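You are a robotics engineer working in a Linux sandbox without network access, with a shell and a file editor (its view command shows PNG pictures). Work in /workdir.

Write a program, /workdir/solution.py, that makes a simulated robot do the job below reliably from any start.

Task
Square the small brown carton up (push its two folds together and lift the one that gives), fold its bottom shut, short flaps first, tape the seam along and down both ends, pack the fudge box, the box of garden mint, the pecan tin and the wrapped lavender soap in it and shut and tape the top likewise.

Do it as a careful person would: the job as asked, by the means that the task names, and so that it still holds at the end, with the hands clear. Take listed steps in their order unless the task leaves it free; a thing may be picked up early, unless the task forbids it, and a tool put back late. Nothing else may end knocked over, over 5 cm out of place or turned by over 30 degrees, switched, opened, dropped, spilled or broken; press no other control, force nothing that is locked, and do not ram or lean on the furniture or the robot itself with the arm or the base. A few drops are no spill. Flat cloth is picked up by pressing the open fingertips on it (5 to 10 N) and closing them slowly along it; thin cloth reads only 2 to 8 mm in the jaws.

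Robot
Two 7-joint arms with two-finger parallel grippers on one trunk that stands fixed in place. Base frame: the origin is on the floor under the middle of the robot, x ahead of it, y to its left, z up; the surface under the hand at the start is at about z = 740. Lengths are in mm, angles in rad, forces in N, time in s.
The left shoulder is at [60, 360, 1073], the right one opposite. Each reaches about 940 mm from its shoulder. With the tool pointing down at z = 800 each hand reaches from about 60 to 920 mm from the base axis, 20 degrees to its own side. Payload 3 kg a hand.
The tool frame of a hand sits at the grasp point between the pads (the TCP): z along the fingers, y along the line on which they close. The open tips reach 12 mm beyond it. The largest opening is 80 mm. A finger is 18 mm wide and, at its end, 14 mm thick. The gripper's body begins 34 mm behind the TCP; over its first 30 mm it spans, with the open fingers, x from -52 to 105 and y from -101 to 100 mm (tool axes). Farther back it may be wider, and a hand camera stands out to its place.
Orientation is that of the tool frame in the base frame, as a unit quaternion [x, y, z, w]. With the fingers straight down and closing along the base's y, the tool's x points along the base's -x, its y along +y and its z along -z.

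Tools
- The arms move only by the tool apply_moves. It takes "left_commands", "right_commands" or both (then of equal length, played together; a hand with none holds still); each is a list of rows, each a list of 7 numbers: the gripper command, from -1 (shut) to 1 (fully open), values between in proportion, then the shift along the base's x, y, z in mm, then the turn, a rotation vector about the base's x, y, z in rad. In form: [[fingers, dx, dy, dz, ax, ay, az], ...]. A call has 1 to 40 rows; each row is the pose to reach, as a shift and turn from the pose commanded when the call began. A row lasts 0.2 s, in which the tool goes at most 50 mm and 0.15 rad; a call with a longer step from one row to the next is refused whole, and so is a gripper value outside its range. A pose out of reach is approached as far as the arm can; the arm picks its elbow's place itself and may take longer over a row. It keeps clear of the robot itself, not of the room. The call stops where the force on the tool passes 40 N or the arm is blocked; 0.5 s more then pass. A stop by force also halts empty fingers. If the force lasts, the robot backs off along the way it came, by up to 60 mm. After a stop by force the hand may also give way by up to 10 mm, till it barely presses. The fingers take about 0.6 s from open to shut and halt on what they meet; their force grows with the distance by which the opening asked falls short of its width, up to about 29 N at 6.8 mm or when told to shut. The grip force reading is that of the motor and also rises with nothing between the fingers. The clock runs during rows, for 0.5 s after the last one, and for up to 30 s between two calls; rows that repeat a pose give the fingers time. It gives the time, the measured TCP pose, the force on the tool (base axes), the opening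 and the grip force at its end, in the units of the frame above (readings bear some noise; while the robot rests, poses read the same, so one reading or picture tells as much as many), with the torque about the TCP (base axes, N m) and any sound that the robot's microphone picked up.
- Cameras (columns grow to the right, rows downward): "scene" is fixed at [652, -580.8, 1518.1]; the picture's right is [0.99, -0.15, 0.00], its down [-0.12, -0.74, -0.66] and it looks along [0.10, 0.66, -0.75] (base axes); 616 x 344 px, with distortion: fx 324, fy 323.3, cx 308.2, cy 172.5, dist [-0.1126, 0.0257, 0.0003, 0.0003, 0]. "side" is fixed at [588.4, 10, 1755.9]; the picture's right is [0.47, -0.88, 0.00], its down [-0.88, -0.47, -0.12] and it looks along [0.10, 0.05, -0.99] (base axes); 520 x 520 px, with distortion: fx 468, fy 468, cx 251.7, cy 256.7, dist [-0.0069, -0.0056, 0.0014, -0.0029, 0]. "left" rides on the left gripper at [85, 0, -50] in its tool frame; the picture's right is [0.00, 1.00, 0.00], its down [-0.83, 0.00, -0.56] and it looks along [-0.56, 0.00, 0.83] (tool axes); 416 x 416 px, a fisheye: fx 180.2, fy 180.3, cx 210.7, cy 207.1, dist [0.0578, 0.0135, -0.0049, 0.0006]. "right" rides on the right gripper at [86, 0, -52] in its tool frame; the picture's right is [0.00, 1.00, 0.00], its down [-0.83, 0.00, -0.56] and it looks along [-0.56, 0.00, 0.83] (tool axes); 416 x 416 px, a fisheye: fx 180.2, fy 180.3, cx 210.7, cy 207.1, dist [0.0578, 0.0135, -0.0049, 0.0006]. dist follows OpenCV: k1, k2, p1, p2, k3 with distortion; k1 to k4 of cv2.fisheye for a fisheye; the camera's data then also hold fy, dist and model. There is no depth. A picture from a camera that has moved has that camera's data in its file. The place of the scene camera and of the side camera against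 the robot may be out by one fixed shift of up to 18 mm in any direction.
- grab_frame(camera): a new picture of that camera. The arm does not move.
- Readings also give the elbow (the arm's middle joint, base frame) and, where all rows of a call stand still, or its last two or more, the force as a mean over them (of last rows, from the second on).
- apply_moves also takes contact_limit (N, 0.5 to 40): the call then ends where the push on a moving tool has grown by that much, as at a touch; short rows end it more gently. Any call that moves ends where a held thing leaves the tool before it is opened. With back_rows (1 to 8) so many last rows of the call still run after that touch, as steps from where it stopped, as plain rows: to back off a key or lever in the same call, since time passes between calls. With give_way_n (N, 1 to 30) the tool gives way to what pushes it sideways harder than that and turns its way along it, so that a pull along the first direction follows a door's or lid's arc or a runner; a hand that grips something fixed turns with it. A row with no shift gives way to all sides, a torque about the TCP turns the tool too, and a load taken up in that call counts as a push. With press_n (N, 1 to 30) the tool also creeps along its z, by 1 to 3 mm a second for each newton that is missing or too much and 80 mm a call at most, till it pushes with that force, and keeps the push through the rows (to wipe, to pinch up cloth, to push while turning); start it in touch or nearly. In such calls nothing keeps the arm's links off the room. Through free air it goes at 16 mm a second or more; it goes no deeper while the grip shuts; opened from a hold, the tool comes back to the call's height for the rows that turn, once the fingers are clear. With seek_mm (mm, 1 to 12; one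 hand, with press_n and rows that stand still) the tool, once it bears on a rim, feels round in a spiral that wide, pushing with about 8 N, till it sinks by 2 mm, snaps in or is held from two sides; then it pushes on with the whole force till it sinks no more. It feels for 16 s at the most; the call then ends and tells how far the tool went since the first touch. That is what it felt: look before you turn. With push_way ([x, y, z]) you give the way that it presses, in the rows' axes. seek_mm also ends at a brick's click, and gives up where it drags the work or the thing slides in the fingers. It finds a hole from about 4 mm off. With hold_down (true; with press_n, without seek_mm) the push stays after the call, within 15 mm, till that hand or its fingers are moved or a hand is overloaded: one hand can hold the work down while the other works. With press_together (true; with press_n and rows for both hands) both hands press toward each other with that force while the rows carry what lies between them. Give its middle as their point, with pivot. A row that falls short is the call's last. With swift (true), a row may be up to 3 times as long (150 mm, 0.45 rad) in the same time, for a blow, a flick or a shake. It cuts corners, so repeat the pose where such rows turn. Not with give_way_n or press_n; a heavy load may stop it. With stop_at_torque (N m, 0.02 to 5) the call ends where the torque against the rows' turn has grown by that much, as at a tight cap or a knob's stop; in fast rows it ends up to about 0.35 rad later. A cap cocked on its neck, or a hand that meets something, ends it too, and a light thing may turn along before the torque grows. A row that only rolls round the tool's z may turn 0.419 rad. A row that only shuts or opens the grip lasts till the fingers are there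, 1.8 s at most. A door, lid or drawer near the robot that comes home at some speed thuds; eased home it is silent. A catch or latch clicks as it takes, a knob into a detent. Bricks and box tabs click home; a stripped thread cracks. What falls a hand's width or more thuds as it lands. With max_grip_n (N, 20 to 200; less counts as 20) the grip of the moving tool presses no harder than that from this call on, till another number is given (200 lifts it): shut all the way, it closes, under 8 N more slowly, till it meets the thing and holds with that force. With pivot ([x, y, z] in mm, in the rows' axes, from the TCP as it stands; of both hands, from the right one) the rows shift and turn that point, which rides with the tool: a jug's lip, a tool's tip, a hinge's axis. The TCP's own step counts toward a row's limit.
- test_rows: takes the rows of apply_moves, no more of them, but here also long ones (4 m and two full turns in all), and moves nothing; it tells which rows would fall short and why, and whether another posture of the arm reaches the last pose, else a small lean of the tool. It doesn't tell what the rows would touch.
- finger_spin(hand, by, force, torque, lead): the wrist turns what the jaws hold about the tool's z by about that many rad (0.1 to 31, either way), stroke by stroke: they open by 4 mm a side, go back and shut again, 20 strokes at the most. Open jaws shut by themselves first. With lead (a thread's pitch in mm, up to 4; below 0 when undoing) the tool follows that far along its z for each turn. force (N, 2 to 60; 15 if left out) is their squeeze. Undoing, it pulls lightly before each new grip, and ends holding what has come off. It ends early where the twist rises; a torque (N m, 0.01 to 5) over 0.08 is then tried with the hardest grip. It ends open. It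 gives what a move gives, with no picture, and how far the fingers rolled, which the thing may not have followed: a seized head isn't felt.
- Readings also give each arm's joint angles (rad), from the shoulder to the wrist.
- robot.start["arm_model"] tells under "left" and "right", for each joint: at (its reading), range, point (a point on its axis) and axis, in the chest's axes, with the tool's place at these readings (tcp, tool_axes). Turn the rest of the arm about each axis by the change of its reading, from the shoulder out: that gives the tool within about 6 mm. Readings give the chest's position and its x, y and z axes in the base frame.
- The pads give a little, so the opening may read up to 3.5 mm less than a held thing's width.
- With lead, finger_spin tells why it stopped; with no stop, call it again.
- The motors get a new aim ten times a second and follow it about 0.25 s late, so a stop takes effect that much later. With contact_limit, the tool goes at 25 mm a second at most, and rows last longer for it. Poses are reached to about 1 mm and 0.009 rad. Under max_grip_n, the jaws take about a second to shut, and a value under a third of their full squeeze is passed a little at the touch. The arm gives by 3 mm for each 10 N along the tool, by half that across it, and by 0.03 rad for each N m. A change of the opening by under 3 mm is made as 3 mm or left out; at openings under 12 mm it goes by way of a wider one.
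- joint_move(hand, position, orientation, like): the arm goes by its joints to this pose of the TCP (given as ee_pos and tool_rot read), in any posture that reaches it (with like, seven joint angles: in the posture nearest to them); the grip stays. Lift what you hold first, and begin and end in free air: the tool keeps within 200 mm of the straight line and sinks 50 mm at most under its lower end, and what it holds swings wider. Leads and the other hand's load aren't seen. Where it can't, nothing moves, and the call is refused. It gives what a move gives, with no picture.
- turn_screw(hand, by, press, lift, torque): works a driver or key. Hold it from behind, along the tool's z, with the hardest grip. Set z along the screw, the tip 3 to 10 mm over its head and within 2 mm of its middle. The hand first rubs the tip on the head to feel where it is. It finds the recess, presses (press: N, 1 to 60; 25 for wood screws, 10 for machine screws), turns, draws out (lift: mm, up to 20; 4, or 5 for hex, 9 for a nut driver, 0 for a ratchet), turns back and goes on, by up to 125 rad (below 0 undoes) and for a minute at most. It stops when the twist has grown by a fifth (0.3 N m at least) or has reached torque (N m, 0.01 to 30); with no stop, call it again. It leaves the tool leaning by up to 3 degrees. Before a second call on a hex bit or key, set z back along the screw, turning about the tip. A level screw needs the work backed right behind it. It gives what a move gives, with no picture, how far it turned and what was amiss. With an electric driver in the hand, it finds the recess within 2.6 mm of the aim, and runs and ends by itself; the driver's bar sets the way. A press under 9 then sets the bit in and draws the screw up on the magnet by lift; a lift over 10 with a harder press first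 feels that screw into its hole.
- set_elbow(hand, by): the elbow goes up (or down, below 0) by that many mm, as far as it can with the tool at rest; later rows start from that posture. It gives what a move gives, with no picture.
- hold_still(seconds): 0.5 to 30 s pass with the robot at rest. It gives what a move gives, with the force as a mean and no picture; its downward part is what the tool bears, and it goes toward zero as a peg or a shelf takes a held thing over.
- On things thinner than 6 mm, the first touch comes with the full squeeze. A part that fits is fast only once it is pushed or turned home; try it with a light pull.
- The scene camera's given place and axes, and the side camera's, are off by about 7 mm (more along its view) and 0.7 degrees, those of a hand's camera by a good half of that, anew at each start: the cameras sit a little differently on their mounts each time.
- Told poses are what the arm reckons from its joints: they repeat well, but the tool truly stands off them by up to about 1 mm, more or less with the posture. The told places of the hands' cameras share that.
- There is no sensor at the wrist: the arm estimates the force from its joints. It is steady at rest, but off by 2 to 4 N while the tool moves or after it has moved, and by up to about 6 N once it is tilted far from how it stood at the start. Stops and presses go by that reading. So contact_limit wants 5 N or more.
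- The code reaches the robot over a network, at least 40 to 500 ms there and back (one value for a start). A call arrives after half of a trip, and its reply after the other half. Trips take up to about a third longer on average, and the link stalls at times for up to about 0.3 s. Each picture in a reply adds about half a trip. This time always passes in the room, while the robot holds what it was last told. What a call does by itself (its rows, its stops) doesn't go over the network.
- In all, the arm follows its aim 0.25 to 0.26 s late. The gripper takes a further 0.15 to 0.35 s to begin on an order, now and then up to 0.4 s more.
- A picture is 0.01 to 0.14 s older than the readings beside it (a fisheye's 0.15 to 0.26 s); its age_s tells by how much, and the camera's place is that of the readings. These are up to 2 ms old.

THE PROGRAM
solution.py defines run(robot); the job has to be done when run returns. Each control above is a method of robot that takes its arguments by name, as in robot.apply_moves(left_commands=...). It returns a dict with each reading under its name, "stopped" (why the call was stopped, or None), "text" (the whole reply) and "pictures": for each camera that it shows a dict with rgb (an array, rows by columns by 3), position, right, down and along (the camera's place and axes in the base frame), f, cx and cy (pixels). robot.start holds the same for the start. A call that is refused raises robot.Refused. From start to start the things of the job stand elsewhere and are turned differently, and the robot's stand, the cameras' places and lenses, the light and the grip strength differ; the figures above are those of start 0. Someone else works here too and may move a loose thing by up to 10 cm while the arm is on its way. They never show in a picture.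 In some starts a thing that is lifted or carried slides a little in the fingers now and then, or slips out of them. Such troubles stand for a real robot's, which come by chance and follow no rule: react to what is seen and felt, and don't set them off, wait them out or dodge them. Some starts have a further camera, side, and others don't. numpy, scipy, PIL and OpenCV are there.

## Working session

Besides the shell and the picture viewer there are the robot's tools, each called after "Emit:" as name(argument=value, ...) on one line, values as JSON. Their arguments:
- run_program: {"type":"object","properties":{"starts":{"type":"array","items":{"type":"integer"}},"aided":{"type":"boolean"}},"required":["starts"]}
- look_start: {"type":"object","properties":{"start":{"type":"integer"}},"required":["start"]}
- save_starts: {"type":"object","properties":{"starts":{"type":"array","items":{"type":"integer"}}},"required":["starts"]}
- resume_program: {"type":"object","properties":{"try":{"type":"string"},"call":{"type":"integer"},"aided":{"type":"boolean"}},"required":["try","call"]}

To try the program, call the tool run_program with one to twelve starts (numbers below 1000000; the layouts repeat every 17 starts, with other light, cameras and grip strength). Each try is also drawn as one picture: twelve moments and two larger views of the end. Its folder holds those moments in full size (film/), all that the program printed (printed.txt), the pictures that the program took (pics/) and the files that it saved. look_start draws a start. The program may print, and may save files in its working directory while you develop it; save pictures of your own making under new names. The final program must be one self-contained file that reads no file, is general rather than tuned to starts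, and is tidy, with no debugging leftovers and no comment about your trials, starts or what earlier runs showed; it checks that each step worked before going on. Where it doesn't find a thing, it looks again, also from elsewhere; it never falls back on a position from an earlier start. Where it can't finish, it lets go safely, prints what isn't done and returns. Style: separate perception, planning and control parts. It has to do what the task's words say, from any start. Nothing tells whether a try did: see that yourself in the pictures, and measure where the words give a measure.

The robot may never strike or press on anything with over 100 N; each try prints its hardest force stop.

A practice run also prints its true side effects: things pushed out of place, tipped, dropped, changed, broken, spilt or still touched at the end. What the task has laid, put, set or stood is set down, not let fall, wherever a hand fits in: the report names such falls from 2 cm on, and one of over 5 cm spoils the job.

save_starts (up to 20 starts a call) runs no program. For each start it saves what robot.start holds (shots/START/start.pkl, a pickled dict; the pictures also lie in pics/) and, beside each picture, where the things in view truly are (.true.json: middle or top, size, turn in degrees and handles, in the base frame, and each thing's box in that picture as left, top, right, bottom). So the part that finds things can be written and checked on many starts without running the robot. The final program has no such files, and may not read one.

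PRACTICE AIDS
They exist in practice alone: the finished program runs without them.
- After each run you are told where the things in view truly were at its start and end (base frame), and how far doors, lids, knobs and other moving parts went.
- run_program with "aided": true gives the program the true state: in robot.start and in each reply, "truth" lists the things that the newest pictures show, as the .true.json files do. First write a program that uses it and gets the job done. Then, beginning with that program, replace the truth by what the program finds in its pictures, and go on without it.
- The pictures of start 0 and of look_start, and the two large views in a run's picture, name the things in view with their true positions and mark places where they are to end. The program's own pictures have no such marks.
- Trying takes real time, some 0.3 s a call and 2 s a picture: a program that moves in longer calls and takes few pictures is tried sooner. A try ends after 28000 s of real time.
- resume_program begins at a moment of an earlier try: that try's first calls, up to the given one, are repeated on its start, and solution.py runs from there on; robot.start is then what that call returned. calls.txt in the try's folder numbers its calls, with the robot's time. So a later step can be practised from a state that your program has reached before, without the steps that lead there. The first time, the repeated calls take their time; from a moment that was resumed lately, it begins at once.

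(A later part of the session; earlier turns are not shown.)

```bash
cd /workdir; ls; wc -l src/*.py; cat src/a_base.py src/b_models.py
```

```text
dev
pics
runs
shots
solution.py
src
start0
v
  102 src/a_base.py
  222 src/b_models.py
  364 src/c_perception.py
  423 src/d_planning.py
  145 src/e_control.py
  523 src/f_job.py
 1779 total
"""Makes up a flat carton, tapes its bottom, packs four things in it and tapes its top.

The parts, in order: geometry, the model of the carton, perception, planning, control, the job.
Lengths are in mm and angles in degrees, in the base frame unless a comment says otherwise.
"""
import math
from contextlib import contextmanager
from dataclasses import dataclass, replace
from functools import lru_cache, partial
from typing import NamedTuple

import cv2
import numpy as np
from scipy.spatial.transform import Rotation

HANDS = ('left', 'right')
SIDE = {'left': 1, 'right': -1}
TABLE = 740.0


class Trouble(Exception):
    """A step did not come out as it should."""


# ======================================================================================
# Geometry
# ======================================================================================

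def vec(*values):
    return np.array(values, float)


X, Y, Z = np.eye(3)


def unit(v):
    return v / np.linalg.norm(v)


def cross(a, b):
    return vec(a[1] * b[2] - a[2] * b[1], a[2] * b[0] - a[0] * b[2], a[0] * b[1] - a[1] * b[0])


def sin(angle):
    return math.sin(math.radians(angle))


def cos(angle):
    return math.cos(math.radians(angle))


def wrap(angle, period=360.0):
    return (angle + period / 2) % period - period / 2


def level(heading):
    """The level unit vector with this heading."""
    return vec(cos(heading), sin(heading), 0)


def heading_of(v):
    return math.degrees(math.atan2(v[1], v[0]))


def about(axis, angle):
    return Rotation.from_rotvec(unit(axis) * math.radians(angle)).as_matrix()


def at_height(p, z):
    return vec(p[0], p[1], z)


def tool_axes(fingers, closing):
    """The tool's rotation from the way its fingers point and the line on which they close."""
    z = unit(fingers)
    y = unit(closing - z * (closing @ z))
    return np.column_stack([cross(y, z), y, z])


def downward(camera_way, lean=0.0):
    """A hand that points down, camera toward camera_way, wrist leaning to the camera's side."""
    fingers = -Z * cos(lean) - camera_way * sin(lean)
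    return tool_axes(fingers, cross(camera_way, Z))


DOWN = downward(-X)


class Pose(NamedTuple):
    """Where a hand is: its TCP, its rotation and the opening of its jaws."""
    p: np.ndarray
    R: np.ndarray
    grip: float

    def shifted(self, by):
        return self._replace(p=self.p + by)

    def at_height(self, z):
        return self._replace(p=at_height(self.p, z))

    def opened(self, grip):
        return self._replace(grip=grip)


# ======================================================================================
# Models of the things
# ======================================================================================

class Prism:
    """A convex outline drawn out along z, with points along its edges."""

    def __init__(self, outline, half_height, spacing):
        corners = np.column_stack([outline, np.zeros(len(outline))])
        sides = np.roll(corners, -1, 0) - corners
        outward = np.array([unit(np.cross(side, Z)) for side in sides])
        self.normals = np.vstack([outward, Z, -Z])
        self.offsets = np.r_[(outward * corners).sum(1), half_height, half_height]
        samples = []
        for k, (corner, side) in enumerate(zip(corners, sides)):
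            low, high = corner - Z * half_height, corner + Z * half_height
            for start, run, other in ((high, side, Z), (low, side, -Z),
                                      (low, high - low, outward[k - 1])):
                count = round(np.linalg.norm(run) / spacing)
                samples += [(start + run * (i + 0.5) / count, unit(run), outward[k], other)
                            for i in range(count)]
        self.points, self.tangents, self.faces_a, self.faces_b = np.array(samples).swapaxes(0, 1)


@lru_cache(None)
def cuboid(length, width, height, spacing):
    corners = np.array([(1, -1), (1, 1), (-1, 1), (-1, -1)]) * (length / 2, width / 2)
    return Prism(corners, height / 2, spacing)


@lru_cache(None)
def cylinder(diameter, height):
    corners = [level(angle)[:2] * diameter / 2 for angle in range(0, 360, 15)]
    return Prism(corners, height / 2, diameter / 8)


class Block(NamedTuple):
    """A prism in its place."""
    shape: Prism
    centre: np.ndarray
    axes: np.ndarray

    def entry(self, eye, rays):
        """How far along each ray, as a share of it, the block is met."""
        normals = self.shape.normals @ self.axes.T
        room = self.shape.offsets - normals @ (eye - self.centre)
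        rate = rays @ normals.T
        share = room / np.where(np.abs(rate) < 1e-9, 1e-9, rate)
        near = np.where(rate <= -1e-9, share, 0).max(1)
        far = np.where(rate > -1e-9, share, np.inf).min(1)
        return np.where(near < far, near, np.inf)


@dataclass(frozen=True)
class Thing:
    """Something that rests on the table, with the heading of its long axis."""
    x: float
    y: float
    heading: float

    @property
    def u(self):
        return level(self.heading)

    @property
    def v(self):
        return level(self.heading + 90)

    def point(self, u, v, z):
        return vec(self.x, self.y, z) + self.u * u + self.v * v

    def beyond(self, points, length, width):
        """How far the points lie outside a rectangle about the thing, seen from above."""
        offsets = points - self.point(0, 0, 0)
        return np.maximum(np.abs(offsets @ self.u) - length / 2, np.abs(offsets @ self.v) - width / 2)

    def moved(self, x, y, heading):
        return replace(self, x=x, y=y, heading=heading)

    def facing(self, heading, period=180):
        """The same thing, told from the end that is nearer to this heading."""
        return replace(self, heading=heading + wrap(self.heading - heading, period))


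def place_of(thing):
    return vec(thing.x, thing.y, thing.heading)


def is_at(thing, goal):
    x, y, heading = place_of(thing) - place_of(goal)
    return abs(x) < 20 and abs(y) < 25 and abs(wrap(heading)) < 8


CARD = 3.5
LENGTH, WIDTH, FLAP = 210.0, 150.0, 75.0
LONG_HEIGHT, SHORT_HEIGHT = 101.0, 94.0
FLAT_LENGTH, FLAT_WIDTH = LENGTH + WIDTH, LONG_HEIGHT + 2 * FLAP
SLOT = 3.5
FAR_END, NEAR_END, LEFT_SIDE, RIGHT_SIDE = range(4)
SHORT_FLAPS, LONG_FLAPS = (FAR_END, NEAR_END), (LEFT_SIDE, RIGHT_SIDE)
LYING, ON_FLAPS, ON_END, UPRIGHT = 'lying', 'on its flaps', 'on its end', 'upright'


@dataclass(frozen=True)
class Carton(Thing):
    """The carton: a tube of four walls with a flap at either end of each.

    corner is the angle between its walls. flaps are the angles, positive inward, of the flaps
    that are up, at +u, -u, +v and -v; on its end, of those that point toward -u.
    """
    stance: str = LYING
    corner: float = 2.0
    flaps: tuple = (0.0, 0.0, 0.0, 0.0)
    other_flaps: tuple = (0.0, 0.0, 0.0, 0.0)
    colour = 'card'

    @property
    def centre(self):
        height = {LYING: CARD + WIDTH / 2 * sin(self.corner), ON_FLAPS: LONG_HEIGHT / 2 + FLAP,
                  ON_END: LENGTH / 2 + CARD, UPRIGHT: (LONG_HEIGHT + CARD) / 2}[self.stance]
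        return vec(self.x, self.y, TABLE + height)

    @property
    def top(self):
        """The middle of the upper face when the flaps are shut."""
        return self.centre + Z * (LONG_HEIGHT + CARD) / 2

    def facing(self, heading):
        if abs(wrap(self.heading - heading)) <= 90:
            return self
        a, b, c, d = self.flaps
        e, f, g, h = self.other_flaps
        return replace(super().facing(heading), flaps=(b, a, d, c), other_flaps=(f, e, h, g))

    def with_flaps(self, which, angle):
        return replace(self, flaps=tuple(angle if k in which else old
                                         for k, old in enumerate(self.flaps)))

    def walls(self):
        """For each wall its middle, its outward normal, the tube's axis, its length and height."""
        along, across, axis = {LYING: (self.u, Z, -self.v), ON_END: (Z, self.v, -self.u)}.get(
            self.stance, (self.u, self.v, Z))
        slant = along * cos(self.corner) + across * sin(self.corner)
        normal = along * sin(self.corner) - across * cos(self.corner)
        centre = self.centre
        short = [(centre + s * (along * LENGTH + normal * CARD) / 2, s * normal, axis,
                  WIDTH, SHORT_HEIGHT) for s in (1, -1)]
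        long = [(centre + s * (slant * WIDTH + across * CARD) / 2, s * across, axis,
                 LENGTH, LONG_HEIGHT) for s in (1, -1)]
        return short + long

    def hinge(self, flap):
        """The middle of an upper flap's hinge, and the way inward from it."""
        middle, normal, axis, _, height = self.walls()[flap]
        return middle + axis * height / 2, -normal

    def blocks(self):
        """The four walls, the four upper flaps and the four others."""
        walls = self.walls()
        blocks = []
        for middle, normal, axis, length, height in walls:
            axes = np.column_stack([cross(axis, normal), axis, normal])
            blocks.append(Block(cuboid(length, height, CARD, 10), middle, axes))
        for end, angles in ((1, self.flaps), (-1, self.other_flaps)):
            for (middle, normal, axis, length, height), angle in zip(walls, angles):
                out = end * axis * cos(angle) - normal * sin(angle)
                side = cross(axis, normal)
                blocks.append(Block(cuboid(length - 2 * SLOT, FLAP, CARD, 10),
                                    middle + (end * axis * height + out * FLAP) / 2,
                                    np.column_stack([side, out, cross(side, out)])))
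        return blocks


class Kind(NamedTuple):
    """One of the things to pack: its looks and its size."""
    name: str
    colour: str
    length: float
    width: float
    height: float


FUDGE = Kind('fudge box', 'white', 78, 50, 32)
MINT = Kind('box of garden mint', 'green', 72, 48, 40)
TIN = Kind('pecan tin', 'red', 55, 55, 38)
SOAP = Kind('wrapped lavender soap', 'purple', 74, 50, 26)
KINDS = (FUDGE, MINT, TIN, SOAP)
TRAY_SIDE, TRAY_FLOOR = 212.0, TABLE + 4


@dataclass(frozen=True)
class Item(Thing):
    kind: Kind = FUDGE
    foot: float = TRAY_FLOOR

    @property
    def colour(self):
        return self.kind.colour

    def blocks(self):
        _, _, length, width, height = self.kind
        shape = cylinder(length, height) if length == width else cuboid(length, width, height, 6)
        return [Block(shape, self.point(0, 0, self.foot + height / 2), about(Z, self.heading))]


def tray_under(items):
    """The tray, which looks like the table, from the things that stand in rows on it."""
    x, y, _ = np.mean([place_of(item) for item in items], 0)
    return Thing(x, y, next(item.heading for item in items if item.kind is not TIN))


@dataclass(frozen=True)
class Gun(Thing):
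    """The tape gun, lying on its side with its nose toward +u."""
    colour = 'gun'

    def blocks(self):
        axes = about(Z, self.heading)
        return [Block(cylinder(107, 50), self.point(35, 11, TABLE + 29), axes),
                Block(cuboid(134, 20, 30, 8), self.point(-84, -15.5, TABLE + 29), axes)]
```

```bash
cd /workdir; cat src/c_perception.py
```

```text
# ======================================================================================
# Perception
# ======================================================================================

FINGERS_IN_PICTURE = np.array([(0, 416), (0, 300), (70, 290), (115, 240), (160, 245), (160, 322),
                               (262, 322), (262, 245), (305, 240), (350, 290), (416, 300),
                               (416, 416)], np.int32)
HUES = {'card': (49.5, 75, 0.12, 0.75), 'table': (15, 49.5, 0.1, 0.8), 'red': (-35, 14, 0.5, 9),
        'green': (92, 175, 0.15, 9), 'purple': (-95, -35, 0.15, 9), 'blue': (-160, -100, 0.25, 9),
        'orange': (35, 72, 0.75, 9)}
LABELLED = ('red', 'green', 'purple')


def ramp(value, middle, width):
    return np.clip((value - middle) / width + 0.5, 0, 1)


def sample(image, pixels):
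    """The image's values at these pixels, which may come in any shape."""
    flat = pixels.reshape(-1, 2).astype(np.float32)
    padded = np.resize(flat, (len(flat) // 1024 + 1, 1024, 2))
    values = cv2.remap(image, padded, None, cv2.INTER_LINEAR, borderMode=cv2.BORDER_REPLICATE)
    return values.reshape(-1, *image.shape[2:])[:len(flat)].reshape(
        pixels.shape[:-1] + image.shape[2:])


class Camera:
    """What is learnt about a hand's camera: its colour cast and how it sits on its mount."""

    def __init__(self, picture):
        palm = np.median(picture['rgb'][350:380, 150:270].reshape(-1, 3), 0)
        self.balance = (palm.mean() / palm).astype(np.float32)
        self.mount = np.zeros(6)


class View:
    """A picture of a hand's camera."""

    def __init__(self, picture, camera):
        self.picture, self.camera = picture, camera
        self.rgb = cv2.GaussianBlur(picture['rgb'].astype(np.float32), (0, 0), 0.7) * camera.balance
        red, green, blue = np.log(cv2.GaussianBlur(self.rgb, (0, 0), 0.7) + 3).transpose(2, 0, 1)
        self.hue = np.degrees(np.arctan2(green - blue, red - green))
        self.saturation = np.hypot(green - blue, red - green)
        self.free = np.zeros(self.hue.shape, np.float32)
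        cv2.circle(self.free, (round(picture['cx']), round(picture['cy'])), 198, 1, -1)
        cv2.fillPoly(self.free, [FINGERS_IN_PICTURE], 0)
        self.brightness = green - np.median(green[self.free > 0])
        self.told_axes = np.column_stack([picture['right'], picture['down'], picture['along']])
        self._likeness = {}

    @property
    def eye(self):
        return self.picture['position'] + self.told_axes @ self.camera.mount[:3]

    def project(self, points):
        turn = cv2.Rodrigues(np.radians(self.camera.mount[3:]))[0]
        x, y, z = np.moveaxis((points - self.eye) @ (self.told_axes @ turn), -1, 0)
        r = np.hypot(x, y) + 1e-9
        angle = np.arctan2(r, z)
        scale = angle * np.polyval([*self.picture['dist'][::-1], 1], angle * angle) / r
        return np.stack([self.picture['cx'] + self.picture['f'] * x * scale,
                         self.picture['cy'] + self.picture['fy'] * y * scale], -1)

    def like(self, colour):
        """How much each pixel looks like a thing of this colour, from 0 to 1."""
        if colour not in self._likeness:
            white = ramp(-self.saturation, -0.17, 0.06) * ramp(self.brightness, 0.0, 0.3)
            if colour == 'gun':
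                likeness = np.maximum(self._tinted('blue'), self._tinted('orange'))
            elif colour == 'white':
                likeness = white
            else:
                likeness = self._tinted(colour)
            if colour in LABELLED:
                core = cv2.erode(likeness, np.ones((3, 3)))
                likeness = np.maximum(likeness, cv2.morphologyEx(
                    np.maximum(likeness, white * cv2.dilate(core, np.ones((17, 17)))),
                    cv2.MORPH_CLOSE, np.ones((5, 5))))
            self._likeness[colour] = likeness
        return self._likeness[colour]

    def _tinted(self, colour):
        low, high, pale, deep = HUES[colour]
        return (ramp(self.hue, low, 8) * ramp(-self.hue, -high, 8)
                * ramp(self.saturation, pale, 0.08) * ramp(-self.saturation, -deep, 0.1))


class Edges:
    """The points on a model's edges that a view shows, and which of them are on its outline."""

    def __init__(self, view, blocks, cover=(), only=None):
        self.view = view
        eye = view.eye
        parts = []
        for k, (shape, centre, axes) in enumerate(blocks):
            if only is None or k in only:
                rays = shape.points - axes.T @ (eye - centre)
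                rim = (rays * shape.faces_a).sum(1) * (rays * shape.faces_b).sum(1) < 0
                out = np.cross(shape.tangents[rim], rays[rim])
                out *= np.sign((out * (shape.faces_a + shape.faces_b)[rim]).sum(1))[:, None]
                parts.append((np.full(rim.sum(), k), shape.points[rim], out @ axes.T))
        self.block, self.local, out = map(np.concatenate, zip(*parts))
        out /= np.linalg.norm(out, axis=1)[:, None] + 1e-9
        points = self.placed(blocks)
        depth = np.linalg.norm(points - eye, axis=1)

        def gap(rays, among):
            return (np.min([block.entry(eye, rays) for block in among], 0) - 1) * depth
        behind = gap(points + 2.5 * out - eye, blocks)
        shown = ((gap(points - eye, [*blocks, *cover]) > -1) & (behind > 8)
                 & (sample(view.free, view.project(points)) > 0.9))
        self.block, self.local = self.block[shown], self.local[shown]
        self.points, self.out = points[shown], out[shown]
        self.outline = np.isinf(np.minimum(behind, gap(points + 6 * out - eye, blocks)))[shown]
        self.pixels = view.project(self.points)
        normals = view.project(self.points + self.out) - self.pixels
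        self.normals = normals / np.linalg.norm(normals, axis=1)[:, None]

    def placed(self, blocks):
        centres = np.array([block.centre for block in blocks])[self.block]
        axes = np.array([block.axes for block in blocks])[self.block]
        return centres + np.einsum('nij,nj->ni', axes, self.local)

    def across(self, image, offsets):
        """The image along the normal of each edge point, so many pixels outward from it."""
        pixels = self.pixels[:, None] + self.normals[:, None] * np.asarray(offsets)[:, None]
        along = self.normals[:, None, ::-1] * (1.3, -1.3)
        return sum(sample(image, pixels + along * k) for k in (-1, 0, 1)) / 3

    def strength(self, colour, offsets):
        """How clearly the picture has the expected edge at these offsets."""
        inside, outside = (self.across(self.view.rgb, offsets + d) for d in (-0.8, 0.8))
        step = np.linalg.norm(inside - outside, axis=2)
        brightness = self.across(self.view.rgb, [-2, 0, 2]).mean((1, 2))
        like = self.view.like(colour)
        gate = self.across(like, offsets - 2.2) * np.where(
            self.outline[:, None], 1 - self.across(like, offsets + 2.2), 0.7)
        return step / (brightness[:, None] + 30) * (gate + 0.15)

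    def match(self, colour, reach):
        """Finds the edges in the picture, within reach pixels, and weighs them."""
        offsets = np.arange(-reach - 0.5, reach + 0.6, 0.25)
        strength = self.strength(colour, offsets)
        best = (strength * np.exp(-0.5 * (offsets / reach) ** 2)).argmax(1)
        rows = np.arange(len(best))
        inside, outside = (self.across(self.view.rgb, offsets + d) for d in (-0.8, 0.8))
        step = np.linalg.norm(inside - outside, axis=2)
        best = np.where(np.abs(offsets - offsets[best, None]) <= 1, step, 0).argmax(1)
        self.found = self.pixels + self.normals * offsets[best, None]
        self.weights = np.sqrt(np.clip(strength[rows, best] / 0.12, 0, 1))

    def misses(self, blocks):
        pixels = self.view.project(self.placed(blocks))
        return ((pixels - self.found) * self.normals).sum(1) * self.weights


def agreement(views, thing, cover=()):
    """How well the thing's outline parts its colour from the rest: near 1 if it is there."""
    contrasts = []
    for view in views:
        edges = Edges(view, thing.blocks(), cover)
        inside, outside = edges.across(view.like(thing.colour), [-2.5, 2.5]).T
        contrasts += list((inside - outside)[edges.outline])
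    return np.sum(contrasts) / max(len(contrasts), 20)


def search(views, thing, span, step, turns, cover=()):
    """The place on a grid about the thing where its outline fits the pictures best."""
    xs, ys = (np.arange(-(half // step), half // step + 1) * step for half in span)
    shifts = np.stack(np.meshgrid(xs, ys, [0.0]), -1).reshape(-1, 1, 3)
    likes = [(cv2.GaussianBlur(view.like(thing.colour), (0, 0), 1.0) - 0.3) * view.free
             for view in views]
    best, best_score = thing, -np.inf
    for turn in turns:
        turned = replace(thing, heading=thing.heading + turn)
        scores = np.zeros(len(shifts))
        for view, like in zip(views, likes):
            edges = Edges(view, turned.blocks(), cover)
            chosen = np.flatnonzero(edges.outline)
            if len(chosen) >= 8:
                chosen = chosen[np.linspace(0, len(chosen) - 1, 40).astype(int)]
                for side in (-1, 1):
                    points = edges.points[chosen] + edges.out[chosen] * side * (1 + 0.6 * step)
                    scores -= side * sample(like, view.project(points + shifts)).mean(1)
        if scores.max() > best_score:
            dx, dy, _ = shifts[scores.argmax(), 0]
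            best, best_score = turned.moved(thing.x + dx, thing.y + dy, turned.heading), scores.max()
    return best


def refine(views, colour, build, spreads, cover=(), reaches=(5, 3, 2, 1.5)):
    """Fits the changes that build takes, each about as large as its spread, to the edges."""
    changes = np.zeros(len(spreads))
    for reach in reaches:
        edges = [Edges(view, build(changes).blocks(), cover) for view in views]
        edges = [each for each in edges if len(each.points)]
        for each in edges:
            each.match(colour, reach)

        def misses(trial):
            blocks = build(trial).blocks()
            return np.concatenate([each.misses(blocks) for each in edges] + [np.zeros(0)])
        base = misses(changes)
        slopes = np.column_stack([(misses(changes + nudge) - base) * 100
                                  for nudge in np.diag(spreads / 100)])
        step = np.zeros(len(spreads))
        for _ in range(8):
            weighted = slopes.T / (1 + ((base + slopes @ step) * 3 / reach) ** 2)
            step = -np.linalg.solve(weighted @ slopes + np.eye(len(step)),
                                    weighted @ base + changes / spreads)
        changes = changes + step * spreads
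    return build(changes)


def refine_place(views, thing, cover=()):
    def build(changes):
        return thing.moved(*place_of(thing) + changes)
    return refine(views, thing.colour, build, vec(20, 20, 10), cover)


def calibrate(views, carton):
    """Learns how the cameras sit on their mounts from several views of the flat carton."""
    cameras = list({id(view.camera): view.camera for view in views}.values())

    def build(changes):
        for camera, mount in zip(cameras, changes[3:].reshape(-1, 6)):
            camera.mount = mount
        return carton.moved(*place_of(carton) + changes[:3])
    spreads = np.r_[20, 20, 10, np.tile([3, 3, 3, 0.3, 0.3, 0.3], len(cameras))]
    return refine(views, carton.colour, build, spreads, reaches=(8, 6, 4, 3, 2, 1.5))


def find_flat_carton(views):
    """The flat carton, with +u toward the fold that lifts, which is the farther from the slots."""
    carton = search(views, Carton(700, -100, -90), (200, 350), 16, range(-90, 90, 6))
    carton = refine_place(views, search(views, carton, (16, 16), 4, range(-6, 7, 2)))
    if agreement(views, carton) < 0.5:
        return None

    def slot_darkness(carton):
        along = np.arange(-12, 13)
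        points = np.array([[carton.point(WIDTH - (LENGTH + WIDTH) / 2 + u, side * v, TABLE + 9)
                            for side in (1, -1) for v in range(60, 120, 4)] for u in along])
        profiles = [sample(view.brightness, view.project(points)).mean(1) for view in views]
        return sum(np.median(profile) - profile.min() for profile in profiles)
    return max(carton, replace(carton, heading=wrap(carton.heading + 180)), key=slot_darkness)


MAP_X, MAP_Y, MAP_STEP = 380.0, -700.0, 4.0


class Table:
    """Where the table's front edge is, and how far each place on it is from other things."""

    def __init__(self, views, carton, tray):
        xs, ys = MAP_X + MAP_STEP * np.arange(200), MAP_Y + MAP_STEP * np.arange(300)
        grid = np.stack(np.meshgrid(xs, ys, [TABLE], indexing='ij'), -1)[:, :, 0]
        steps, bare = [], 0
        for view in views:
            pixels = view.project(grid)
            free = sample(view.free, pixels)
            colours = np.log(sample(view.rgb, pixels) + 10)
            steps.append(np.linalg.norm(colours[2:] - colours[:-2], axis=2) * free[1:-1])
            bare = np.maximum(bare, sample(view.like('table'), pixels) * free)
        middle = (ys > -500) & (ys < 300)
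        self.edge = xs[1 + np.percentile(sum(steps)[:80, middle], 40, axis=1).argmax()]
        taken = ((bare < 0.3) & (carton.beyond(grid, FLAT_LENGTH, FLAT_WIDTH) > 10)
                 & (grid[..., 0] > self.edge + 12)) | (tray.beyond(grid, TRAY_SIDE, TRAY_SIDE) < 0)
        taken = cv2.morphologyEx(taken.astype(np.uint8), cv2.MORPH_OPEN, np.ones((4, 4), np.uint8))
        self.distances = cv2.distanceTransform(1 - taken, cv2.DIST_L2, 5) * MAP_STEP

    def room(self, points):
        """The distance of each point from the nearest other thing, seen from above."""
        return sample(self.distances, (points[..., 1::-1] - (MAP_Y, MAP_X)) / MAP_STEP)


def find_item(kind, views, near, span, cover=(), foot=TRAY_FLOOR):
    """The item near this place, or None."""
    turns = [0] if kind is TIN else range(-90, 90, 15)
    item = search(views, Item(near[0], near[1], 0, kind, foot), span, 6, turns, cover)
    item = refine_place(views, search(views, item, (6, 6), 3, (-8, -4, 0, 4, 8), cover), cover)
    return item if agreement(views, item, cover) > 0.45 else None


def find_gun(views, near, span):
    """The tape gun near this place, or None."""
    gun = search(views, Gun(near[0], near[1], 0), span, 10, range(-180, 180, 10))
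    gun = refine_place(views, search(views, gun, (12, 12), 3, range(-9, 10, 3)))
    return gun if agreement(views, gun) > 0.25 else None


def scan_flap(views, carton, flap):
    """The carton with this flap at the angle that the pictures bear out best."""
    def support(angle):
        blocks = carton.with_flaps([flap], angle).blocks()
        total = -((angle - carton.flaps[flap]) / 60) ** 2
        for view in views:
            edges = Edges(view, blocks, only=[4 + flap])
            if len(edges.points):
                strength = edges.strength('card', np.arange(-1.5, 1.6, 0.75)).max(1)
                total += (np.minimum(strength / 0.15, 1) - 0.4).sum()
        return total
    return carton.with_flaps([flap], max(range(-100, 101, 4), key=support))


def with_corner(carton, corner):
    """The lying carton opened to another angle, with the same wall resting where it did."""
    x, y, _ = carton.point(WIDTH / 2 * (cos(corner) - cos(carton.corner)), 0, 0)
    return replace(carton, x=x, y=y, corner=corner)


def fit_carton(views, guess, loose):
    """The carton close to the guess, with the angles of the flaps that may stand anyhow."""
    carton = search(views, guess, (20, 20), 5, range(-9, 10, 3))
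    if carton.stance == LYING:
        carton = max((with_corner(carton, corner) for corner in (carton.corner, *range(2, 120, 6))),
                     key=partial(agreement, views))
    carton = refine_place(views, carton)
    for flap in loose:
        carton = scan_flap(views, carton, flap)

    def build(changes):
        return replace(carton.moved(*place_of(carton) + changes[:3]),
                       corner=carton.corner + changes[3], flaps=tuple(carton.flaps + changes[4:8]),
                       other_flaps=tuple(carton.other_flaps + changes[8:]))
    spreads = np.r_[10, 10, 5, 3, [5 if flap in loose else 1 for flap in range(4)], [1] * 4]
    return refine(views, 'card', build, spreads, reaches=(4, 3, 2, 1.5))


def find_carton(views, guesses, loose):
    """The carton at or near one of the guesses, the likeliest of them first; or None."""
    fits = [fit_carton(views, guesses[0], loose)]
    if agreement(views, fits[0]) > 0.66:
        return fits[0]
    if guesses[0].stance == LYING:
        guesses = [replace(guesses[0], corner=corner) for corner in (2, 22, 40, 60, 86)]
    rough = [search(views, guess, (156, 156), 12, range(-50, 51, 10)) for guess in guesses]
    rough = [search(views, each, (12, 12), 4, (-4, 0, 4)) for each in rough]
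    rough.sort(key=partial(agreement, views), reverse=True)
    fits += [fit_carton(views, guess, loose) for guess in rough[:3]]
    best = max(fits, key=partial(agreement, views))
    return best if agreement(views, best) > 0.55 else None


def tape_shares(views, carton):
    """On what share of the seam and of its run down each end the pictures show tape."""
    top, u = carton.top, carton.u
    seam = [top + u * along for along in range(-95, 96, 10)]
    ends = [[top + side * u * (LENGTH / 2 + CARD) - Z * down for down in range(12, 41, 4)]
            for side in (1, -1)]
    shares = []
    for points, normal in zip((seam, *ends), (Z, u, -u)):
        points = np.array(points)[:, None] + carton.v * vec(-8, 8, -48, 48)[:, None]
        taped = np.zeros(len(points), bool)
        for view in views:
            if unit(view.eye - points.mean((0, 1))) @ normal > 0.15:
                red, _, blue = np.moveaxis(np.log(sample(view.rgb, view.project(points)) + 3), -1, 0)
                warmth = red - blue
                taped |= warmth[:, :2].min(1) - warmth[:, 2:].mean(1) > 0.15
        shares.append(taped.mean())
    return shares
```

```bash
cd /workdir; cat src/d_planning.py
```

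```text
# ======================================================================================
# Planning: places for the carton
# ======================================================================================

ACROSS, ALONG = -90.0, -20.0
FLAT_OUTLINE = cuboid(FLAT_LENGTH, FLAT_WIDTH, 1, 25).points[:, :2]
SQUARING_ROOM = np.array([(-212, -40), (-212, -10), (-212, 10), (-212, 40), (205, 0), (220, 0)])


def shortfall(value, wanted):
    return np.maximum(wanted - value, 0) ** 2


def crowding(table, places, points, wanted):
    """How far these points of a thing fall short of the wanted room, at each x, y and heading."""
    x, y, heading = np.moveaxis(np.asarray(places, float)[..., None], -2, 0)
    c, s = np.cos(np.radians(heading)), np.sin(np.radians(heading))
    u, v = points.T
    room = table.room(np.stack([x + u * c - v * s, y + u * s + v * c], -1))
    return shortfall(room, wanted).sum(-1)


def squaring_place(table, carton, slack):
    """A place where the flat carton can be squared: its own, if that is within slack of the best."""
    best = vec(max(table.edge + 95, 650), -130, ACROSS - 4)
    grid = np.stack(np.meshgrid(range(-30, 31, 15), range(-100, 101, 10), range(-20, 21, 4)), -1)
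    places = np.vstack([place_of(carton), best + grid.reshape(-1, 3)])
    costs = ((((places - best) / (25, 60, 9)) ** 2).sum(1)
             + crowding(table, places, FLAT_OUTLINE, 15) / 100
             + crowding(table, places, SQUARING_ROOM, 15) / 30)
    costs[places[:, 0] < table.edge + 75] += 100
    costs[0] -= slack
    return carton.moved(*places[costs.argmin()])


def sliding_way(table, carton, goal):
    """Places along a way on which the flat carton passes the other things."""
    start, end = place_of(carton), place_of(goal)
    end[2] = start[2] + wrap(end[2] - start[2])
    middle = (start + end) / 2
    grid = np.meshgrid(range(-40, 41, 20), range(-120, 121, 20), vec(-0.5, 0, 0.5) * (end - start)[2])
    vias = middle + np.stack(grid, -1).reshape(-1, 3)
    vias = vias[vias[:, 0] >= min(start[0], end[0], table.edge + 80) - 1]
    ways = np.concatenate([np.linspace(start, vias, 8, False), np.linspace(vias, end, 9)])
    costs = crowding(table, ways, FLAT_OUTLINE, 15).sum(0) + ((vias - middle) ** 2).sum(1) / 10
    return ways[:, costs.argmin()]


def working_place(table, carton, heading, room):
    """A place near the table's front edge with this much room around the standing carton."""
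    x = max(table.edge + 125, 620)
    ys = np.arange(-220, -20, 5)
    places = np.column_stack([np.full(len(ys), x), ys, np.zeros(len(ys))])
    costs = crowding(table, places, np.zeros((1, 2)), room) + (ys + 110) ** 2 / 20
    return carton.moved(x, float(ys[costs.argmin()]), heading)


def packing_place(table, carton, items):
    """A place that the left hand reaches and that leaves it room to take the things."""
    def cost(place):
        goal = carton.moved(*place)
        total = ((place - best) ** 2 / (20, 20, 10)).sum()
        for packing in PACKINGS:
            total += shortfall(clearance(goal, packing.grip(items[packing.kind], goal)), 30)
            total += shortfall(spare_reach('left', packing.release(goal).at_height(900)), 35)
        return total
    best = vec(max(table.edge + 115, 620), -100, ACROSS - 15)
    places = best + np.stack(np.meshgrid((0, -20, -40), range(-100, 21, 10), (0, 8, 16, 24)),
                             -1).reshape(-1, 3)
    return carton.moved(*min(places, key=cost))


# ======================================================================================
# Planning: poses of the hands
# ======================================================================================

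CAMERA_IN_HAND = vec(85, 0, -50)
FINGERTIP = vec(9, 14, 12)
HAND_BODY = np.array([(x, y, z) for z in (-34, -115) for x, y in (
    *((x, y) for x in (-20, 20) for y in (-101, -60, 60, 101)),
    *((x, y) for x in (-52, 65, 110) for y in (-30, 30)))])
WRIST, WRIST_OFFSET, ARM = 210.0, 88.0, 715.0


def shoulder(hand):
    return vec(60, 360 * SIDE[hand], 1073)


def spare_reach(hand, pose):
    x, y, z = pose.R.T @ (pose.p - shoulder(hand))
    return ARM - math.hypot(math.hypot(x, y) - WRIST_OFFSET, z - WRIST)


def clearance(carton, pose):
    """How far the hand's body stays from the open carton with its long flaps spread."""
    return carton.beyond(pose.p + HAND_BODY @ pose.R.T, LENGTH + 2 * CARD, WIDTH + 2 * FLAP).min()


def within_reach(hand, pose):
    toward = unit(at_height(shoulder(hand) - pose.p, 0))
    return pose.shifted(toward * max(0, 30 - spare_reach(hand, pose)))


def looking(hand, target, side, distance, height):
    """A hand whose camera looks at the target from this heading, distance and height."""
    eye = target + level(side) * distance + Z * height
    for lean in np.linspace(max(0.0, math.degrees(math.atan2(distance, height)) - 16), -10, 6):
        R = downward(level(side), lean)
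        pose = Pose(eye - R @ CAMERA_IN_HAND, R, 80)
        if spare_reach(hand, pose) > 30:
            break
    return within_reach(hand, pose)


SURVEY_SHIFTS = (vec(0, 0, 0), vec(70, -60, -30), vec(-90, 60, 0))


def surveying(hand, shift):
    return Pose(vec(620, 170 if hand == 'left' else -300, 1170) + shift, DOWN, 80)


def parked(hand):
    return Pose(vec(560, 240 if hand == 'left' else -360, 1130), DOWN, 80)


def calibration_poses(carton):
    return [[within_reach(hand, Pose(vec(carton.x - 15, carton.y + 175 * SIDE[hand], z),
                                     about(Z, -SIDE[hand] * twist) @ DOWN, 80)) for hand in HANDS]
            for z, twist in ((1000, 90), (900, 160), (900, 20))]


def watching_poses(carton, side=110):
    return [looking(hand, carton.centre, SIDE[hand] * side, 240, 280) for hand in HANDS]


def tape_watching_poses(carton):
    """One camera on the near end and the seam, the other on the far end and the seam."""
    return [looking('left', carton.top - carton.u * 80, carton.heading + 130, 170, 200),
            looking('right', carton.top + carton.u * 90, carton.heading - 50, 170, 170)]


def touching(point, normal, R, grip=0.0):
    """The pose in which the fingertips meet a surface with this normal at this point."""
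    corner = -np.clip(R.T @ normal * 8, -1, 1) * (FINGERTIP + Y * grip / 2)
    return Pose(point - R @ at_height(corner, FINGERTIP[2]), R, grip)


def carried(pose, start, end):
    """The pose that rides with a thing from one of its places to another."""
    turn = about(Z, end.heading - start.heading)
    return pose._replace(p=vec(end.x, end.y, 0) + turn @ (pose.p - vec(start.x, start.y, 0)),
                         R=turn @ pose.R)


def carrying(pose, start, end):
    count = 1 + int(max(abs(end.heading - start.heading) / 3.5,
                        math.hypot(end.x - start.x, end.y - start.y) / 15))
    return [carried(pose, start, start.moved(*place))
            for place in np.linspace(place_of(start), place_of(end), count + 1)[1:]]


def dragging(carton, way):
    """Two fingertips that press on the flat carton and take it along the way."""
    left = 90 - (way[-1, 2] - way[0, 2]) / 2
    for nearer in range(0, 81, 20):
        middle = vec(carton.x - nearer, carton.y, TABLE + 2 * CARD - 5.5)
        poses = [touching(middle + out * (90 - nearer / 4), Z, downward(out, 12 + nearer / 8))
                 for out in (level(left), -level(left))]
        if min(map(spare_reach, HANDS, poses)) > 15:
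            break
    return [[carried(pose, carton, carton.moved(*place)) for pose in poses] for place in way]


def flattening(carton, poses, first):
    """The way on which fingertips that rest on the half open tube press it flat."""
    radii = [min(WIDTH, (pose.p - carton.centre) @ carton.u + FLAT_LENGTH / 2) for pose in poses]
    return [[pose.shifted((Z * sin(corner) + carton.u * (cos(corner) - 1)) * radius)
             for pose, radius in zip(poses, radii)] for corner in np.arange(2, first + 2, 2)[::-1]]


class Squaring:
    """The poses for squaring: the left hand pushes one fold, the right one lifts the other."""

    def __init__(self, carton):
        self.u = carton.u
        self.start = carton.point((LENGTH + WIDTH * cos(carton.corner)) / 2, 0, TABLE + CARD)
        x, y, _ = self.end(88) - self.u * (LENGTH / 2 + WIDTH * cos(88))
        self.squared = replace(carton, x=x, y=y, corner=88)

    def end(self, corner):
        """The point under the lifted fold, which moves toward the left hand as the tube gets square."""
        return self.start - self.u * np.interp(corner, (55, 88), (0, 60))

    def _fingertip(self, point, way, lean):
        R = downward(way, -lean)
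        return Pose(point - R @ (FINGERTIP * (1, 0, 1)), R, 0)

    def pushing(self, corner, squeeze):
        lean = float(np.clip(corner - 18, 0, 52))
        height = 1.5 + 18 * sin(lean) + min(lean / 6, 3)
        fold = self.end(corner) - self.u * (LENGTH + WIDTH * cos(corner))
        inward = squeeze - CARD * sin(corner) + max(0, height - 5) * cos(corner) / sin(corner)
        return self._fingertip(fold + self.u * inward + Z * (height - CARD), self.u, lean)

    def lifting(self, corner, squeeze):
        fold = self.end(corner) + Z * WIDTH * sin(corner)
        return self._fingertip(fold + self.u * (CARD * sin(corner) - squeeze) - Z * 7.2, -self.u, -4)

    def both(self, corner, squeeze):
        return self.pushing(corner, squeeze), self.lifting(corner, squeeze)

    def clawing(self, corner, along=0.0, up=0.0):
        """The open hand over the lifted fold: one pad behind it, the other fingertip on top."""
        R = tool_axes(-Z * cos(15) - self.u * sin(15), -self.u)
        fold = (self.end(corner) + Z * (WIDTH * sin(corner) + CARD + up)
                + self.u * (CARD * sin(corner) + along))
        return Pose(fold - self.u * 70 / cos(15) - R @ vec(0, 35, FINGERTIP[2]), R, 70)

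    def overbending(self, corner, up):
        along = WIDTH * (cos(corner) - cos(88)) - 4
        if corner > 90:
            along -= 18 * cos(corner) / sin(corner)
        return self.clawing(corner, along, up)


def standing_up(carton):
    """The right hand takes the lying tube by its upper near flap and stands it on its far flaps."""
    away = carton.v
    hinge = carton.centre + (Z * (WIDTH * sin(carton.corner) + CARD) - away * LONG_HEIGHT) / 2
    hinge += carton.u * WIDTH / 2 * cos(carton.corner)
    pinch = Pose(hinge - away * 53, about(Z, -8) @ tool_axes(away, -Z), 0)
    pivot = carton.point(0, FLAT_WIDTH / 2, TABLE)
    way = []
    for angle in range(5, 91, 5):
        turn = about(carton.u, -angle)
        back = (FLAT_WIDTH + WIDTH + CARD) / 2 * min(1, angle / 45)
        way.append(Pose(pivot - away * back + turn @ (pinch.p - pivot), turn @ pinch.R, 0))
    return pinch, way


def flap_plane(carton, flap, angle):
    """A flap's hinge, the way out along the flap at this angle, and its outer face's normal."""
    hinge, inward = carton.hinge(flap)
    return hinge, Z * cos(angle) + inward * sin(angle), Z * sin(angle) - inward * cos(angle)


def pinching(carton, flap, angle, camera_way, out=55):
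    hinge, along, _ = flap_plane(carton, flap, angle)
    return Pose(hinge + along * out, tool_axes(-along, cross(camera_way, along)), 0)


def on_short_flaps(carton, angle, gap=0.0, out=None):
    """Both hands, shut, on the outer faces of the short flaps, turned so as to pass each other."""
    poses = []
    for flap in (NEAR_END, FAR_END):
        hinge, along, normal = flap_plane(carton, flap, angle)
        inward = carton.hinge(flap)[1]
        side = cross(Z, inward)
        R = about(side, -15) @ downward(side * sin(50) - inward * cos(50))
        reach = out or np.interp(angle, (0, 50, 90, 135), (62, 55, 38, 36))
        poses.append(touching(hinge + along * reach + normal * (CARD / 2 + gap) - side * 14,
                              normal, R))
    return poses


def on_long_flaps(carton, angle, gap=0.0):
    """Both hands, half open, on the outer faces of the long flaps."""
    poses = []
    for flap in LONG_FLAPS:
        hinge, along, normal = flap_plane(carton, flap, angle)
        R = downward(-carton.hinge(flap)[1], 25)
        point = hinge + along * np.interp(angle, (0, 50, 90), (60, 56, 40)) + normal * (CARD / 2 + gap)
        corner = vec(-np.clip((65 - angle) / 7, -1, 1), 0, 1) * FINGERTIP
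        poses.append(Pose(point - R @ corner, R, 50))
    return poses


def inside_long_flaps(carton, angle, gap=0.0):
    """Both hands, half open, on the inner faces of the long flaps."""
    poses = []
    for flap in LONG_FLAPS:
        hinge, along, normal = flap_plane(carton, flap, angle)
        point = hinge + along * np.interp(-angle, (0, 60, 110), (56, 52, 48)) - normal * (CARD / 2 + gap)
        poses.append(touching(point, -normal, downward(-carton.hinge(flap)[1], 8), 50))
    return poses


def holding_shut(carton):
    """The open left hand across the near end of the seam, a fingertip on each long flap."""
    return touching(carton.top - carton.u * 70, Z, downward(-carton.u, 40)).opened(80)


def steadying(carton):
    """The left hand on the left long flap, clear of the tape gun's way."""
    return touching(carton.top + carton.v * 58, Z, downward(carton.v, 30)).opened(40)


class Rolling:
    """Both hands squeeze the long walls and roll the carton a quarter turn away from the robot."""

    def __init__(self, carton):
        self.v, self.start = carton.v, carton.centre
        u = carton.u
        if carton.stance == ON_FLAPS:
            self.camera, self.leans, self.lift = unit(Z - u), (10, 0), 45
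            self.hold = self.camera * 9 - u * 35
            self.after = replace(carton.moved(*carton.point(15, 0, 0)[:2], carton.heading),
                                 stance=ON_END, flaps=carton.other_flaps, other_flaps=(90,) * 4)
        else:
            self.camera, self.leans, self.lift = -u, (0, 10), 25
            self.hold = Z * 45 - u * 44
            self.after = replace(carton.moved(*carton.point(-15, 0, 0)[:2], carton.heading),
                                 stance=UPRIGHT)

    def hands(self, centre, angle, gap):
        turn = about(self.v, angle)
        lean, camera = np.interp(angle, (0, 90), self.leans), turn @ self.camera
        poses = []
        for side in (self.v, -self.v):
            fingers = -side * cos(lean) - camera * sin(lean)
            R = tool_axes(fingers, cross(fingers, camera))
            point = centre + turn @ self.hold + side * (WIDTH / 2 + CARD + gap)
            poses.append(Pose(point - R @ (FINGERTIP * (1, 0, 1)), R, 60))
        return poses

    def way(self, gap):
        high = self.start + Z * self.lift
        over = at_height(self.after.centre, high[2])
        return [self.hands(high + (over - high) * angle / 90, angle, gap) for angle in range(0, 91, 5)]


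GUN_GRIP, GUN_ROLLER = vec(-33, -17, -2), vec(139, -48, 0)
GUN_HANDLE = 22.0
GUN_NOSE = ((-29, 10), (-25, 12))


def gun_axes(heading, pitch):
    """The gun stood up in its working plane, its nose pitched down."""
    return about(Z, heading) @ about(Y, pitch) @ about(X, 90)


def gun_close_looks(gun):
    return [looking('right', gun.point(0, 0, TABLE + 30), gun.heading + side, 50, 220)
            for side in (180, 140)]


def gun_raising(gun):
    """From the grip on the lying gun, the way that stands it up while its nose slides on the table."""
    whole = Rotation.from_matrix(gun_axes(0, 50)).as_rotvec()
    grip = gun.point(*GUN_GRIP[:2], 0)
    for pull in range(0, 161, 20):
        way = []
        for share in np.linspace(0, 1, 21):
            axes = (about(Z, gun.heading + wrap(ALONG - gun.heading) * min(1, share * 1.5))
                    @ Rotation.from_rotvec(whole * share).as_matrix())
            up = axes[2]
            lowest = min((GUN_ROLLER + Z * z - GUN_GRIP) @ up - radius * math.hypot(up[0], up[1])
                         for z, radius in GUN_NOSE)
            height = TABLE - lowest + max(0, share - 0.65) * 160
            way.append(Pose(at_height(grip - X * pull * min(1, share * 1.5), height), axes @ DOWN, 0))
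        if min(spare_reach('right', pose) for pose in way[4:]) > 25:
            break
    return way


def taping(carton, along, up, pitch):
    """The right hand with the gun's roller in the plane of the seam, from the middle of the top."""
    axes = gun_axes(carton.heading, pitch)
    roller = carton.top + carton.u * along + Z * up
    return Pose(roller + axes @ (GUN_GRIP - GUN_ROLLER), axes @ DOWN, 0)


def taping_way(carton, *stations):
    """The poses from one station of the roller to the next, each as along, up and pitch."""
    return [taping(carton, *station) for start, end in zip(stations, stations[1:])
            for station in np.linspace(start, end, 2 + int(abs(end[2] - start[2]) / 8))[1:]]


class Packing(NamedTuple):
    """How an item is held and where it goes. The palm only fits in the middle of the carton, so the
    things lie in two stacks side by side, and the hand leans to keep its camera over the wall."""
    kind: Kind
    lengthwise: bool
    lean: float
    off_middle: float
    across: float
    release_height: float
    foot: float

    @property
    def span(self):
        return self.kind.length if self.lengthwise else self.kind.width

    def grip(self, item, carton):
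        """The handiest pose in which the left hand can take the item beside the carton."""
        if self.kind is TIN:
            ways = [unit(at_height(item.point(0, 0, 0) - shoulder('left'), 0))]
        else:
            ways = [item.v, -item.v] if self.lengthwise else [item.u, -item.u]
        top = item.point(0, 0, item.foot + self.kind.height + 2)
        poses = [Pose(top + way * self.off_middle, downward(way, -self.lean), min(80, self.span + 22))
                 for way in ways]
        return min(poses, key=lambda pose: abs(wrap(heading_of(pose.R[:, 0]) - 40))
                   + shortfall(spare_reach('left', pose), 20) + shortfall(clearance(carton, pose), 20))

    def close_looks(self, carton, item):
        grip = self.grip(item, carton).opened(80)
        return [within_reach('left', grip.shifted(Z * height - grip.R[:, 0] * 40))
                for height in (190, 135)]

    def release(self, carton):
        return Pose(carton.point(0, self.across, self.release_height),
                    downward(carton.v, -self.lean), 0)

    def packed(self, carton):
        x, y, _ = carton.point(0, self.across - self.off_middle, 0)
        return Item(x, y, carton.heading + (0 if self.lengthwise else 90), self.kind, self.foot)


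PACKINGS = (Packing(FUDGE, False, 12, 27, -6, 790, 747), Packing(MINT, True, 24, 0, 40, 789, 747),
            Packing(TIN, False, 18, 0, 40, 827, 787), Packing(SOAP, False, 10, 25, -8, 804, 779))
```

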